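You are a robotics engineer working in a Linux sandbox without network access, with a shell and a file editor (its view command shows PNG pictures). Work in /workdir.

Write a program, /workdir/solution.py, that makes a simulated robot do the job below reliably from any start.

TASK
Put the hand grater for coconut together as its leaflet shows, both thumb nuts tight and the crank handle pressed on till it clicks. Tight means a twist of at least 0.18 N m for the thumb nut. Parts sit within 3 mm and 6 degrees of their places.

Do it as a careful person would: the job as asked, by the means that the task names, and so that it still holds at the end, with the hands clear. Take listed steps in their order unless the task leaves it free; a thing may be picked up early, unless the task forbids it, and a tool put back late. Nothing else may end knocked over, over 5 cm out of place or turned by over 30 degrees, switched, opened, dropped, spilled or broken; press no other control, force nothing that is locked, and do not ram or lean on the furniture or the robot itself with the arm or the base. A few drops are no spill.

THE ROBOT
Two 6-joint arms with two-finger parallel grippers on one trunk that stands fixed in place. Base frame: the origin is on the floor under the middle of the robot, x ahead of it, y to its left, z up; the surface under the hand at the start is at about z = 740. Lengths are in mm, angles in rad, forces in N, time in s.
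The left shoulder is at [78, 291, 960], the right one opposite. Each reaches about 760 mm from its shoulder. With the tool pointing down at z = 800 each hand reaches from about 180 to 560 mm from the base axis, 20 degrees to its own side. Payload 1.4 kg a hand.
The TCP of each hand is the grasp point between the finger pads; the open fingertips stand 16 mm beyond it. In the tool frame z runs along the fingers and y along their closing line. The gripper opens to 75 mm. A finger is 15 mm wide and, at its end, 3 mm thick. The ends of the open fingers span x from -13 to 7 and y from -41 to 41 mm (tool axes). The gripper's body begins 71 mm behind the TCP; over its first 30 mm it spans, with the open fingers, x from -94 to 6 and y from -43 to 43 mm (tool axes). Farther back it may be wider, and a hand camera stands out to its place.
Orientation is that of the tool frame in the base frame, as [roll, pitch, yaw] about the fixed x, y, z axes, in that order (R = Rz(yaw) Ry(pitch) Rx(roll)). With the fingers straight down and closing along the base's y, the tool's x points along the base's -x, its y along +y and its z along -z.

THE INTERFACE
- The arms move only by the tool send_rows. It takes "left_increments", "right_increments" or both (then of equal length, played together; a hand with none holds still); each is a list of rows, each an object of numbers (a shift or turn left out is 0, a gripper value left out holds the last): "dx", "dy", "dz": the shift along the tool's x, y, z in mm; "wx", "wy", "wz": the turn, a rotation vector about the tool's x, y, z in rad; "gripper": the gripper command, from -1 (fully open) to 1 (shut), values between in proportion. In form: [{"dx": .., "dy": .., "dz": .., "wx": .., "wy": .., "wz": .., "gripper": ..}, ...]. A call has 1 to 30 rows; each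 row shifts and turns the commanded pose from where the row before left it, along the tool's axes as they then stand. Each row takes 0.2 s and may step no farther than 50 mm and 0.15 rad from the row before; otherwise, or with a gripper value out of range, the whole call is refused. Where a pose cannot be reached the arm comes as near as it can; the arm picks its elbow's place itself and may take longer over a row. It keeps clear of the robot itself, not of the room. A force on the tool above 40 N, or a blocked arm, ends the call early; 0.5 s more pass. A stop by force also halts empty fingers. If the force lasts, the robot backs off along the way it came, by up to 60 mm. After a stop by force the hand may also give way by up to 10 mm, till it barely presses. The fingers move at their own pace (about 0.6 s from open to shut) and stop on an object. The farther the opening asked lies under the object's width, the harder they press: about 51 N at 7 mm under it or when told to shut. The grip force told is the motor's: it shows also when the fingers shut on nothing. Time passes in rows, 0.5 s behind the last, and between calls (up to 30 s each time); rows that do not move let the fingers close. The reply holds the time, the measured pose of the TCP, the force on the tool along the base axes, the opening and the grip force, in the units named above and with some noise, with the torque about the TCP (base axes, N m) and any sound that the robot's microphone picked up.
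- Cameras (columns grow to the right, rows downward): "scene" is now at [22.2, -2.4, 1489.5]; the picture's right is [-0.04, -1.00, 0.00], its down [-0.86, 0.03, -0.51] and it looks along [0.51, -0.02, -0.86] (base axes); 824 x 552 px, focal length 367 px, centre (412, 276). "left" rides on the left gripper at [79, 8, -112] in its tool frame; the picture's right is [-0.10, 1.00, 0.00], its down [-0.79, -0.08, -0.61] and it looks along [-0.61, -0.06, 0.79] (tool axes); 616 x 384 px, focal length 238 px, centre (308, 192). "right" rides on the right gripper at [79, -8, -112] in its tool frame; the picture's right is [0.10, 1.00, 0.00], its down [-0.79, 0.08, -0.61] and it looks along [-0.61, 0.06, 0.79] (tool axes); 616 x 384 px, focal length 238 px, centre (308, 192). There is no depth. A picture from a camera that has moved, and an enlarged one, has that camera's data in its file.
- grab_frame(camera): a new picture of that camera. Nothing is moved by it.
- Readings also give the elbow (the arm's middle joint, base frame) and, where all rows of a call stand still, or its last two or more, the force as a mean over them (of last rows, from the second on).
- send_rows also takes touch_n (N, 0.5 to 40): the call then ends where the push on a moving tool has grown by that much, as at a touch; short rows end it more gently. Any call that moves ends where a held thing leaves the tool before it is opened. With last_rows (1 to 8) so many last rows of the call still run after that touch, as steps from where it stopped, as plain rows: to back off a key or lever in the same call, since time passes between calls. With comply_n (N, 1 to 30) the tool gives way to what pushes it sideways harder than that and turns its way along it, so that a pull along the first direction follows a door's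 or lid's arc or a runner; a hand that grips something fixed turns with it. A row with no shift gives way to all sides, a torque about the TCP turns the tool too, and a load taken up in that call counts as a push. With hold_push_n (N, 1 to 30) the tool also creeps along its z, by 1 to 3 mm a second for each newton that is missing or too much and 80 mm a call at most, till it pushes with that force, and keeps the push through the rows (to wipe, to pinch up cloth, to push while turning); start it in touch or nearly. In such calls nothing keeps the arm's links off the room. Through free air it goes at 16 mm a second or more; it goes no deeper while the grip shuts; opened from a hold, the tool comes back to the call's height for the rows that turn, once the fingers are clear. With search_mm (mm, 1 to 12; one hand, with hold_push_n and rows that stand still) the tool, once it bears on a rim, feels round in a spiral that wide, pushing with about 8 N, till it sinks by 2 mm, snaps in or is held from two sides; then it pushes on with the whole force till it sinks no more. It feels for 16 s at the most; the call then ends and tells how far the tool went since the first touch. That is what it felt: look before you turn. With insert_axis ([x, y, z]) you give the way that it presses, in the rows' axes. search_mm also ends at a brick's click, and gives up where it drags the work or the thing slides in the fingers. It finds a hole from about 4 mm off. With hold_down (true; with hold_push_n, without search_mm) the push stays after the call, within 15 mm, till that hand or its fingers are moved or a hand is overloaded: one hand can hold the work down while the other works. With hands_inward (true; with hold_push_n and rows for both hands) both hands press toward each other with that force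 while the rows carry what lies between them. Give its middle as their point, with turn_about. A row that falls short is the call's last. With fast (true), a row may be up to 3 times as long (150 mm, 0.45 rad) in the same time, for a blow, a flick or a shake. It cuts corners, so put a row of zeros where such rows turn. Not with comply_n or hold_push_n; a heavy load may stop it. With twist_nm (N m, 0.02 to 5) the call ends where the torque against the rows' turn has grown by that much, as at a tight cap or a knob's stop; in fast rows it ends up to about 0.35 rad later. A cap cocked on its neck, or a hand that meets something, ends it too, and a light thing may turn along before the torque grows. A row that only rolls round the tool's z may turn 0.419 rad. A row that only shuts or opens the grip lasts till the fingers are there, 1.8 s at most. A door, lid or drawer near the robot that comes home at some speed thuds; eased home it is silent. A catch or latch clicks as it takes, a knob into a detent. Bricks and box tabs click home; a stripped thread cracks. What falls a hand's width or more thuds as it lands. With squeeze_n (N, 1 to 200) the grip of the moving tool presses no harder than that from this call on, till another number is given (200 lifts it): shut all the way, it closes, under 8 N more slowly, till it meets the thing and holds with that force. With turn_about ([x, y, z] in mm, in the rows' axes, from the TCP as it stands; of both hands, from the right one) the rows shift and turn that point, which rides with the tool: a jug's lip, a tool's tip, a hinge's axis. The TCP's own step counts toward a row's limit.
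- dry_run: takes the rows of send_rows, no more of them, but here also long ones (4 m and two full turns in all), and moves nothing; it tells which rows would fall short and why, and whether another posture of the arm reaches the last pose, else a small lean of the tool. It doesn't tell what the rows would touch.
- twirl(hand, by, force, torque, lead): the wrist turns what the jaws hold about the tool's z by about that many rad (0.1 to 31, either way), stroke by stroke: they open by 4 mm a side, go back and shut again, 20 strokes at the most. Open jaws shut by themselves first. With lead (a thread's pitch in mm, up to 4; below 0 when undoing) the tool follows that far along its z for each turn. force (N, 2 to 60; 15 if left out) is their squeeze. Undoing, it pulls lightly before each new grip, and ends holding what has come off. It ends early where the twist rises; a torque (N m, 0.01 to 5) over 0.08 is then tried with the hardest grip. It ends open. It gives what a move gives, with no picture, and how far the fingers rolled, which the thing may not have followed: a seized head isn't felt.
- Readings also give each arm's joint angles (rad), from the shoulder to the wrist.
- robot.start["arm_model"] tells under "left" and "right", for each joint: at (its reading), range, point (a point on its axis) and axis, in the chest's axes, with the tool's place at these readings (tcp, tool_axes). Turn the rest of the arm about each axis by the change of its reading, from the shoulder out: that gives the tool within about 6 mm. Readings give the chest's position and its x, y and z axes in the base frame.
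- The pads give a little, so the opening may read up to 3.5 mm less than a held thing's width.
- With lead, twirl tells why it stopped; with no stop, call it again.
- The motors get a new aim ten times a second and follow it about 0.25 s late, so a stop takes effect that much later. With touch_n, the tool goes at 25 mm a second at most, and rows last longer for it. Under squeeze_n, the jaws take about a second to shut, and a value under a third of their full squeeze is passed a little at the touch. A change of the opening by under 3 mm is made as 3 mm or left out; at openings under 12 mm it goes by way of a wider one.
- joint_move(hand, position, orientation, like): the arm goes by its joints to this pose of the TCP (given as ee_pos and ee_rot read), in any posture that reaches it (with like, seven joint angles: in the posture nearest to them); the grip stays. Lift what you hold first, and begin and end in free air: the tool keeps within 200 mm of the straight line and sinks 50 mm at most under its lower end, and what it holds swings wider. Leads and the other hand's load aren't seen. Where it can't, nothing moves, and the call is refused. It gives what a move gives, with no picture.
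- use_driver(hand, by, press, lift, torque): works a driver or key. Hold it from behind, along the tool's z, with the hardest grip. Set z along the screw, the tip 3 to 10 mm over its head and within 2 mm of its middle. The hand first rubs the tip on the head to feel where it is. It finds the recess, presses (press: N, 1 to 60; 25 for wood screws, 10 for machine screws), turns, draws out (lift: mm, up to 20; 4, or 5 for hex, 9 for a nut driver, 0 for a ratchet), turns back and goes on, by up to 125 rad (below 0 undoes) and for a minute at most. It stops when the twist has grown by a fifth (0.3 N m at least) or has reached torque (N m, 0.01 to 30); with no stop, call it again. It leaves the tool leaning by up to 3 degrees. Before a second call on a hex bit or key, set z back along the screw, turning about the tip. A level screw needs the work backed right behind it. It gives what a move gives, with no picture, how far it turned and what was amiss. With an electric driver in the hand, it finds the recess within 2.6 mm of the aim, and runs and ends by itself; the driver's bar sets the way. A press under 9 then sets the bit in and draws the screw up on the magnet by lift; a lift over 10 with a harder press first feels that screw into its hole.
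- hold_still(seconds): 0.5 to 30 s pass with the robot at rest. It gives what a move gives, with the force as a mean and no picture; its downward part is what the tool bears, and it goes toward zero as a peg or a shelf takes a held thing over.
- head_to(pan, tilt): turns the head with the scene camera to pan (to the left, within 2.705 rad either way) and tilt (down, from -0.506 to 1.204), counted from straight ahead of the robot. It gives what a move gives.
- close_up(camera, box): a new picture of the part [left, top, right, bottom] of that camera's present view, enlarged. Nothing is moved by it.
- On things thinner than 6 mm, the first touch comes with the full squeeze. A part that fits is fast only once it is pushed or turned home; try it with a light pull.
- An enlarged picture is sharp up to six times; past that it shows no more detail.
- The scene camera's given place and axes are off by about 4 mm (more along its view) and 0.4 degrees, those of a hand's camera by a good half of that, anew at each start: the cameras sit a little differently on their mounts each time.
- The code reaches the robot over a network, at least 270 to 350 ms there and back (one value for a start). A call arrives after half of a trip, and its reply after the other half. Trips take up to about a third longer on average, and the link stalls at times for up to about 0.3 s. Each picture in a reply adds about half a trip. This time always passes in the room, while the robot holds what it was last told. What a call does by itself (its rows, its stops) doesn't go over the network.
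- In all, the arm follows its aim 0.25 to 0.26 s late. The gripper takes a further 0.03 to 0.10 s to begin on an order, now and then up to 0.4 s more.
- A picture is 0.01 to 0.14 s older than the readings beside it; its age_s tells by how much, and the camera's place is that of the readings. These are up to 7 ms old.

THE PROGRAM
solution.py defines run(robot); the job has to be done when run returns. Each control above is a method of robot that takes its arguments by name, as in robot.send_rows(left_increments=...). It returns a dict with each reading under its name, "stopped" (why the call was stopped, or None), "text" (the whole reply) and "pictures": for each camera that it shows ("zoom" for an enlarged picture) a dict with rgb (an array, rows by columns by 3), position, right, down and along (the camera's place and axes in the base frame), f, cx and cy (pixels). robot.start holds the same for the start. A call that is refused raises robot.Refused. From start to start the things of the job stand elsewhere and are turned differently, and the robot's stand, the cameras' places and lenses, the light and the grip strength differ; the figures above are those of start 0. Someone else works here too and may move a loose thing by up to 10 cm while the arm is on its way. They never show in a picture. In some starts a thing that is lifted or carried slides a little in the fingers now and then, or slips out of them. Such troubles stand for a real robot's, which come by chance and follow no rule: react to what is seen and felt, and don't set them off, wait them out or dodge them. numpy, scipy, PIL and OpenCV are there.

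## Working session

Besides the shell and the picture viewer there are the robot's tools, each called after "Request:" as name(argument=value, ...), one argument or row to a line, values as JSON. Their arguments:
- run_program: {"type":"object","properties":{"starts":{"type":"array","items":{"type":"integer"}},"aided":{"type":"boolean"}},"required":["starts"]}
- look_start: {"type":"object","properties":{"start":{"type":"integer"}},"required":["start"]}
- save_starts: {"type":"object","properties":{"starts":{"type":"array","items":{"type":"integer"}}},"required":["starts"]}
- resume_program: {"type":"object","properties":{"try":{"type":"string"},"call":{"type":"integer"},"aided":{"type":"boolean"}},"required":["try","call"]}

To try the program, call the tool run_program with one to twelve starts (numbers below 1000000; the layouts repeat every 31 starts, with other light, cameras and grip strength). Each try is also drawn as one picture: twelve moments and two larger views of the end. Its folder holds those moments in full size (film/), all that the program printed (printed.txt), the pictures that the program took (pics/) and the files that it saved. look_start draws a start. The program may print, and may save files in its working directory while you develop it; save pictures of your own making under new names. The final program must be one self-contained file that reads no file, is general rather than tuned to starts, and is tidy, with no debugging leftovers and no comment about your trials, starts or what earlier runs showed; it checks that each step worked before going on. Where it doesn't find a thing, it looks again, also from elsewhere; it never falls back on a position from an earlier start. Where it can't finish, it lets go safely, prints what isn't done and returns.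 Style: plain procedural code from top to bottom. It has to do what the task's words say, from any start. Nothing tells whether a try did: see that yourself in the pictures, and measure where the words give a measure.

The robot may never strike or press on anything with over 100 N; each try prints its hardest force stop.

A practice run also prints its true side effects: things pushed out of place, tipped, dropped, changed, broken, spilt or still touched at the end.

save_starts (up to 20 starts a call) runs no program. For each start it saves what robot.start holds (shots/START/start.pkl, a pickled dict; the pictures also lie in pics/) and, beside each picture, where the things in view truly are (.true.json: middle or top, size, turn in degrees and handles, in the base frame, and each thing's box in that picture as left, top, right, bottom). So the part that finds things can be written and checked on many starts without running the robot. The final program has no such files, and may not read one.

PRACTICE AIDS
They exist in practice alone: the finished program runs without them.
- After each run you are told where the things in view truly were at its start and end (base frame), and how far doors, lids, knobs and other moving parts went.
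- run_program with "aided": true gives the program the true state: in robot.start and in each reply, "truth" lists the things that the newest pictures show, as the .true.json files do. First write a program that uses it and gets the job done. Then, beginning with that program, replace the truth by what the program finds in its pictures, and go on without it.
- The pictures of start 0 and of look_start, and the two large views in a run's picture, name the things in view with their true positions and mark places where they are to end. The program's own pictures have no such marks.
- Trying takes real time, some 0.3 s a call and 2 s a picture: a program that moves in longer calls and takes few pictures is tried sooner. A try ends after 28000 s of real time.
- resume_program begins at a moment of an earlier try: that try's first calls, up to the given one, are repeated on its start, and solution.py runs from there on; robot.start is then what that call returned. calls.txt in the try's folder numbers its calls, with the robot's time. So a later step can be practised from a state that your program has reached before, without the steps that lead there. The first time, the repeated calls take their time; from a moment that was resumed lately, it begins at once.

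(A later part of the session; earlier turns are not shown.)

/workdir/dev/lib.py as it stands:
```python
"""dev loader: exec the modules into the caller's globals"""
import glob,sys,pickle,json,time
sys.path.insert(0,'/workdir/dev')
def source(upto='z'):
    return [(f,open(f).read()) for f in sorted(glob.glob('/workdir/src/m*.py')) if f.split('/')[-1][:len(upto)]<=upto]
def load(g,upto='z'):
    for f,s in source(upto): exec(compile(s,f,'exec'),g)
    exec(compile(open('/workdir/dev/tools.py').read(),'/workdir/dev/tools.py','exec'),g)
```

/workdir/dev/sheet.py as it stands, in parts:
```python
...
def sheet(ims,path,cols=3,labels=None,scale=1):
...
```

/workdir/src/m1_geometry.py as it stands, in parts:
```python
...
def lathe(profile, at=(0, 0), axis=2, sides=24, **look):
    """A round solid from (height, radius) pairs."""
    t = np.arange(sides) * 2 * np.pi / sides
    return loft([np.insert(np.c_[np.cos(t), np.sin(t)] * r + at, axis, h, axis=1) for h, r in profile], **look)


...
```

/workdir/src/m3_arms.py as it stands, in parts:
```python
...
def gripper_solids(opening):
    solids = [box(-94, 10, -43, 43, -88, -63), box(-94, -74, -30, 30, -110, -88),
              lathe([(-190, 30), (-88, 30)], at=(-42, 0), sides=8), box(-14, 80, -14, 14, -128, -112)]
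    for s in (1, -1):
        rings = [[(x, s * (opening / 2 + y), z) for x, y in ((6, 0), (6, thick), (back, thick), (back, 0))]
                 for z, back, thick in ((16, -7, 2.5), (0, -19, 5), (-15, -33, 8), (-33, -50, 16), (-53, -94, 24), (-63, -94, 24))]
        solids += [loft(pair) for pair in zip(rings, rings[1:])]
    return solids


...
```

```bash
cd /workdir; python - <<'E'
s=open('src/m3_arms.py').read()
s=s.replace("""    solids = [box(-94, 10, -43, 43, -88, -63), box(-94, -74, -30, 30, -110, -88),
              lathe([(-190, 30), (-88, 30)], at=(-42, 0), sides=8), box(-14, 80, -14, 14, -128, -112)]
""","""    solids = [box(-94, 10, -43, 43, -88, -63)]
""")
open('src/m3_arms.py','w').write(s)
E
python tmp/v1.py
```

```text
[-0.47  0.16  1.62  1.36  0.   -0.47] [0.47 0.16 0.   1.62 1.36 1.57 0.47] (np.float64(5.684341886080802e-14), np.float64(2.5640736387796373e-16))
[-0.58  0.07  1.72  1.34  0.01 -0.58] [-0.58  0.07  0.    1.72  1.34  1.58 -0.58] (np.float64(8.038873388460929e-14), np.float64(6.863987806346787e-17))
2 l g 0.5s 5.2mm 3.17  fra 423/0.75/1.4 rol 139/0.65/1.6 hop 173/0.75/3.6 pan 327/0.75/2.2 pus 106/0.81/1.9 blo 140/0.78/1.7 nut 26/0.73/0.2
3 l c 0.2s 0.1mm 0.03  fra 15/0.75/1.4 rol 78/0.79/2.1 hop 98/0.77/0.9 pan 741/0.71/1.3 blo 323/0.77/1.2
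5 l g 0.6s 4.3mm 0.47  fra 189/0.76/2.4 rol 83/0.62/1.9 hop 62/0.73/1.0 pan 302/0.74/3.0 pus 204/0.69/1.9 cra 13/0.86/0.8 blo 175/0.78/2.0 blo 126/0.78/1.3 nut 39/0.74/1.0
6 l c 0.1s 0.2mm 0.07  pan 231/0.67/2.8 blo 335/0.74/2.0
8 l g 0.3s 1.7mm 0.50  fra 126/0.75/1.3 rol 106/0.72/1.7 hop 195/0.76/2.3 pan 330/0.66/1.8 pus 35/0.76/0.5 blo 21/0.85/0.4 blo 201/0.71/1.1
9 l c 0.1s 0.1mm 0.04  pan 206/0.52/1.3 blo 523/0.73/1.2
11 l g 0.3s 0.9mm 0.59  fra 194/0.70/1.6 rol 106/0.76/1.0 hop 98/0.79/1.8 pan 225/0.72/2.3 pus 123/0.73/1.2 blo 207/0.80/1.2 blo 154/0.77/1.1 nut 31/0.79/0.5
12 l c 0.1s 0.1mm 0.01  pan 223/0.64/1.4 blo 489/0.78/0.9 blo 131/0.79/1.0
14 l g 0.2s 2.6mm 0.34  fra 561/0.73/2.2 hop 380/0.73/2.9
15 l c 0.1s 0.4mm 0.12  fra 211/0.77/3.4 hop 691/0.71/2.6
17 l g 0.3s 1.1mm 0.28  fra 426/0.78/1.8 rol 122/0.57/2.7 hop 235/0.77/3.7 pan 180/0.71/2.0 pus 57/0.73/1.8 cra 117/0.82/1.0 nut 31/0.72/0.5 nut 25/0.76/0.6
19 l g 0.2s 1.0mm 0.22  fra 332/0.79/2.2 rol 147/0.56/2.4 hop 186/0.73/2.2 pan 210/0.62/1.8 pus 86/0.74/1.5 cra 125/0.82/1.1 nut 36/0.75/0.9 nut 21/0.75/0.4
20 l c 0.2s 0.2mm 0.09  fra 355/0.77/4.9 rol 308/0.74/4.3 hop 135/0.71/2.4 pus 63/0.70/1.2
22 l g 0.2s 0.9mm 0.15  fra 377/0.79/1.1 rol 129/0.62/1.7 hop 257/0.75/2.1 pan 133/0.71/0.5 cra 112/0.82/0.9 nut 32/0.74/0.6 nut 24/0.73/0.4
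24 l g 0.1s 2.3mm 0.31  fra 453/0.78/2.1 hop 279/0.69/2.6 nut 44/0.76/1.1 nut 30/0.75/0.5
25 l c 0.1s 0.4mm 0.03  fra 354/0.77/3.6 hop 181/0.72/2.9
26 l c 0.1s 0.1mm 0.02  fra 456/0.76/2.1 hop 129/0.74/2.6
28 l g 0.2s 2.1mm 0.30  fra 563/0.75/2.1 hop 226/0.73/3.0 nut 33/0.68/1.8 nut 32/0.74/1.1
29 l c 0.1s 0.1mm 0.05  fra 626/0.77/2.1 hop 144/0.74/1.7
31 l g 0.2s 0.5mm 0.32  fra 434/0.74/1.7 rol 132/0.70/2.4 hop 179/0.75/3.6 pus 151/0.76/0.5 cra 57/0.72/0.9
32 l c 0.1s 0.4mm 0.15  fra 620/0.70/3.3
34 l g 0.2s 2.0mm 0.41  fra 355/0.76/2.1 rol 136/0.70/1.6 hop 126/0.76/3.3 pus 134/0.77/1.4 cra 34/0.69/0.6
35 l c 0.1s 1.1mm 0.29  fra 502/0.71/3.6
37 l g 0.2s 1.3mm 0.03  fra 256/0.73/1.5 rol 111/0.61/0.9 hop 210/0.77/1.9 pan 165/0.75/1.6 pus 117/0.70/0.8 cra 65/0.81/1.0 blo 78/0.76/1.0
39 l g 0.3s 1.3mm 0.22  fra 651/0.75/2.7 rol 76/0.75/1.0 hop 243/0.77/1.5 pan 265/0.74/1.6 blo 29/0.82/0.6
41 l g 0.2s 2.2mm 0.49  fra 330/0.76/2.0 rol 90/0.63/1.6 hop 150/0.80/1.2 pan 260/0.69/0.9 pus 133/0.75/0.9 cra 80/0.83/1.4 blo 87/0.79/0.9 nut 24/0.73/0.7 nut 21/0.68/0.6
43 l g 0.2s 1.8mm 0.34  fra 381/0.78/1.4 rol 101/0.61/1.0 hop 195/0.74/1.0 pan 138/0.68/0.8 pus 68/0.74/0.7 cra 97/0.82/1.0 nut 26/0.70/0.5 nut 20/0.76/0.4
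45 l g 0.2s 1.4mm 0.34  fra 122/0.71/1.0 rol 33/0.59/0.6 hop 161/0.70/2.0 pan 221/0.70/1.2 pus 74/0.72/0.9 blo 76/0.74/0.9 blo 85/0.75/0.6
47 l g 0.2s 2.0mm 0.11  fra 66/0.83/0.4 rol 59/0.52/1.0 hop 156/0.76/2.7 pan 207/0.66/1.6 blo 99/0.74/0.4
49 l g 0.2s 0.4mm 0.13  fra 100/0.70/1.0 rol 48/0.46/1.4 hop 94/0.73/0.8 pan 185/0.64/1.0 blo 87/0.72/0.8 blo 31/0.68/0.5
51 r g 0.3s 6.5mm 2.83  fra 354/0.72/1.0 rol 141/0.55/0.9 hop 172/0.76/1.6 pus 166/0.71/1.6 cra 86/0.81/0.8 nut 27/0.76/1.5 nut 23/0.66/1.1
53 r g 0.2s 2.5mm 0.29  fra 376/0.76/3.2 rol 155/0.51/3.1 hop 56/0.69/2.7 pus 118/0.80/3.4 cra 115/0.70/3.4 nut 34/0.61/2.3
54 r c 0.1s 0.8mm 0.10  cra 255/0.65/3.7
56 r g 0.1s 1.7mm 0.16  fra 176/0.83/1.2 cra 144/0.80/1.2 nut 45/0.79/0.8 nut 34/0.79/0.7
57 r c 0.1s 0.9mm 0.18  cra 256/0.73/3.3 nut 58/0.71/1.1
59 r g 0.3s 3.0mm 0.40  fra 540/0.70/1.5 nut 52/0.80/2.3 nut 35/0.66/2.1
60 r c 0.2s 0.3mm 0.06  fra 43/0.66/0.5 nut 102/0.53/1.9
62 r g 0.2s 1.1mm 0.21  fra 501/0.70/1.7 nut 59/0.78/2.0 nut 35/0.69/1.6
63 r c 0.1s 0.7mm 0.19  fra 77/0.62/0.4 nut 108/0.59/1.8 nut 34/0.78/3.9
65 r g 0.2s 1.2mm 0.10  fra 413/0.76/1.5 rol 167/0.61/1.1 hop 203/0.73/0.6 pus 61/0.77/1.4 cra 97/0.81/1.0 nut 29/0.76/0.5 nut 19/0.77/0.2
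67 r g 0.3s 2.2mm 0.29  fra 278/0.78/1.7 rol 119/0.59/1.7 hop 132/0.74/0.4 pan 262/0.71/2.0 pus 148/0.74/1.6 cra 92/0.83/1.0 blo 97/0.83/0.9 blo 162/0.75/1.0 nut 19/0.75/0.5
68 r c 0.1s 0.2mm 0.10  rol 239/0.74/2.3 pus 322/0.68/3.3 cra 45/0.82/1.4
70 r g 0.3s 1.7mm 0.26  fra 403/0.75/2.6 rol 108/0.56/0.5 hop 122/0.73/1.5 pan 102/0.69/0.9 pus 201/0.68/2.1 cra 27/0.68/1.3 blo 106/0.63/0.6 blo 124/0.78/0.7 nut 52/0.79/1.0 nut 24/0.82/0.5
71 r c 0.1s 0.5mm 0.03  fra 401/0.76/3.0 rol 237/0.68/1.1 hop 33/0.67/0.7 pan 71/0.60/1.5 pus 415/0.61/2.9 blo 273/0.76/1.6
73 r g 0.2s 1.9mm 0.36  fra 441/0.76/1.7 rol 136/0.68/1.1 hop 223/0.77/0.9 pan 145/0.71/0.7 cra 49/0.80/0.7 nut 30/0.73/0.7 nut 24/0.77/0.4
75 r g 0.1s 1.0mm 0.04  fra 426/0.76/1.7 hop 211/0.71/0.7 nut 41/0.81/1.2 nut 30/0.75/0.5
77 r g 0.1s 0.5mm 0.09  fra 440/0.76/1.7 hop 148/0.70/1.1 nut 33/0.77/0.8
78 r c 0.1s 0.2mm 0.07  fra 444/0.75/1.9
80 r g 0.2s 1.6mm 0.30  fra 459/0.74/2.0 rol 107/0.65/1.6 hop 36/0.75/0.5 pan 130/0.72/0.7 pus 175/0.71/1.2 blo 85/0.67/0.5 blo 104/0.75/0.6 nut 15/0.86/0.6 nut 25/0.80/1.5
82 r g 0.2s 1.4mm 0.24  fra 374/0.73/1.7 rol 112/0.62/1.8 hop 88/0.75/1.0 pan 184/0.74/0.8 pus 156/0.74/1.5 cra 53/0.76/1.0 blo 108/0.69/0.5 blo 128/0.73/0.9 nut 29/0.84/0.3 nut 28/0.78/0.5
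84 r g 0.2s 0.6mm 0.11  fra 326/0.75/0.6 rol 96/0.68/0.3 hop 156/0.75/0.7 pan 232/0.71/1.0 pus 110/0.76/0.7 cra 73/0.81/0.5 blo 129/0.68/0.6 blo 114/0.79/0.6 nut 16/0.79/0.3
86 r g 0.2s 1.4mm 0.28  fra 199/0.71/1.3 rol 15/0.65/1.2 pan 73/0.74/0.6 pus 78/0.69/0.6 cra 59/0.80/0.3 blo 75/0.70/0.2 blo 69/0.76/0.7 nut 21/0.83/0.2
88 r g 0.2s 0.3mm 0.05  fra 195/0.71/0.7 rol 15/0.60/0.6 pan 73/0.75/0.5 pus 78/0.69/0.4 cra 59/0.80/0.2 blo 74/0.70/0.1 blo 69/0.74/0.6 nut 21/0.83/0.2
90 r g 0.2s 0.2mm 0.06  fra 122/0.70/0.8 rol 72/0.65/0.4 pan 121/0.75/0.6 pus 79/0.72/0.8 cra 59/0.81/0.4 blo 73/0.75/0.3 blo 68/0.76/0.5 nut 20/0.80/0.6
92 r g 0.2s 0.1mm 0.03  fra 83/0.67/0.4 rol 72/0.67/0.4 hop 33/0.75/0.6 pan 121/0.76/0.4 pus 80/0.70/0.7 cra 60/0.81/0.3 blo 73/0.73/0.3 blo 67/0.76/0.5 nut 12/0.84/0.1 nut 20/0.81/0.4
94 r g 0.2s 0.1mm 0.05  fra 96/0.66/0.9 rol 72/0.63/0.5 hop 52/0.66/0.4 pan 122/0.76/0.3 pus 79/0.69/0.7 cra 60/0.81/0.3 blo 73/0.74/0.5 blo 67/0.75/0.4 nut 21/0.82/0.1 nut 20/0.82/0.3
95 r c 0.1s 0.3mm 0.10  fra 283/0.78/2.2 rol 139/0.65/0.9 cra 61/0.61/1.1 nut 82/0.76/1.0 nut 14/0.75/1.0
[ 0.51  0.26  0.05  3.34 -0.21  0.42] [13.15 -1.09 -2.83] [ 0.11 -0.39 -0.15] [1.2  1.73 1.36] [0.3  0.14 0.05] [0.58 0.88 0.77]
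[-0.79  0.48  0.81 -0.3  -1.4   2.29] [ 4.33 -1.7   6.98] [-0.79 -0.82  0.17] [-0.59 -0.58 -0.02] [ 0.12 -0.03  0.03] [0.64 0.87 0.75]
```

```bash
cd /workdir; cat > tmp/s1.py <<'E'
import sys; sys.path.insert(0,'/workdir/dev')
import pickle; from sheet import sheet
ims,lab=pickle.load(open('tmp/ims.pkl','rb'))
w=[int(a) for a in sys.argv[2:]]
sheet([ims[lab.index(k)] for k in w],sys.argv[1],3,w)
E
python tmp/s1.py tmp/a.png 3 9 15 20 26 32 35 57 63 71 54 29
```

```text
(no output)
```

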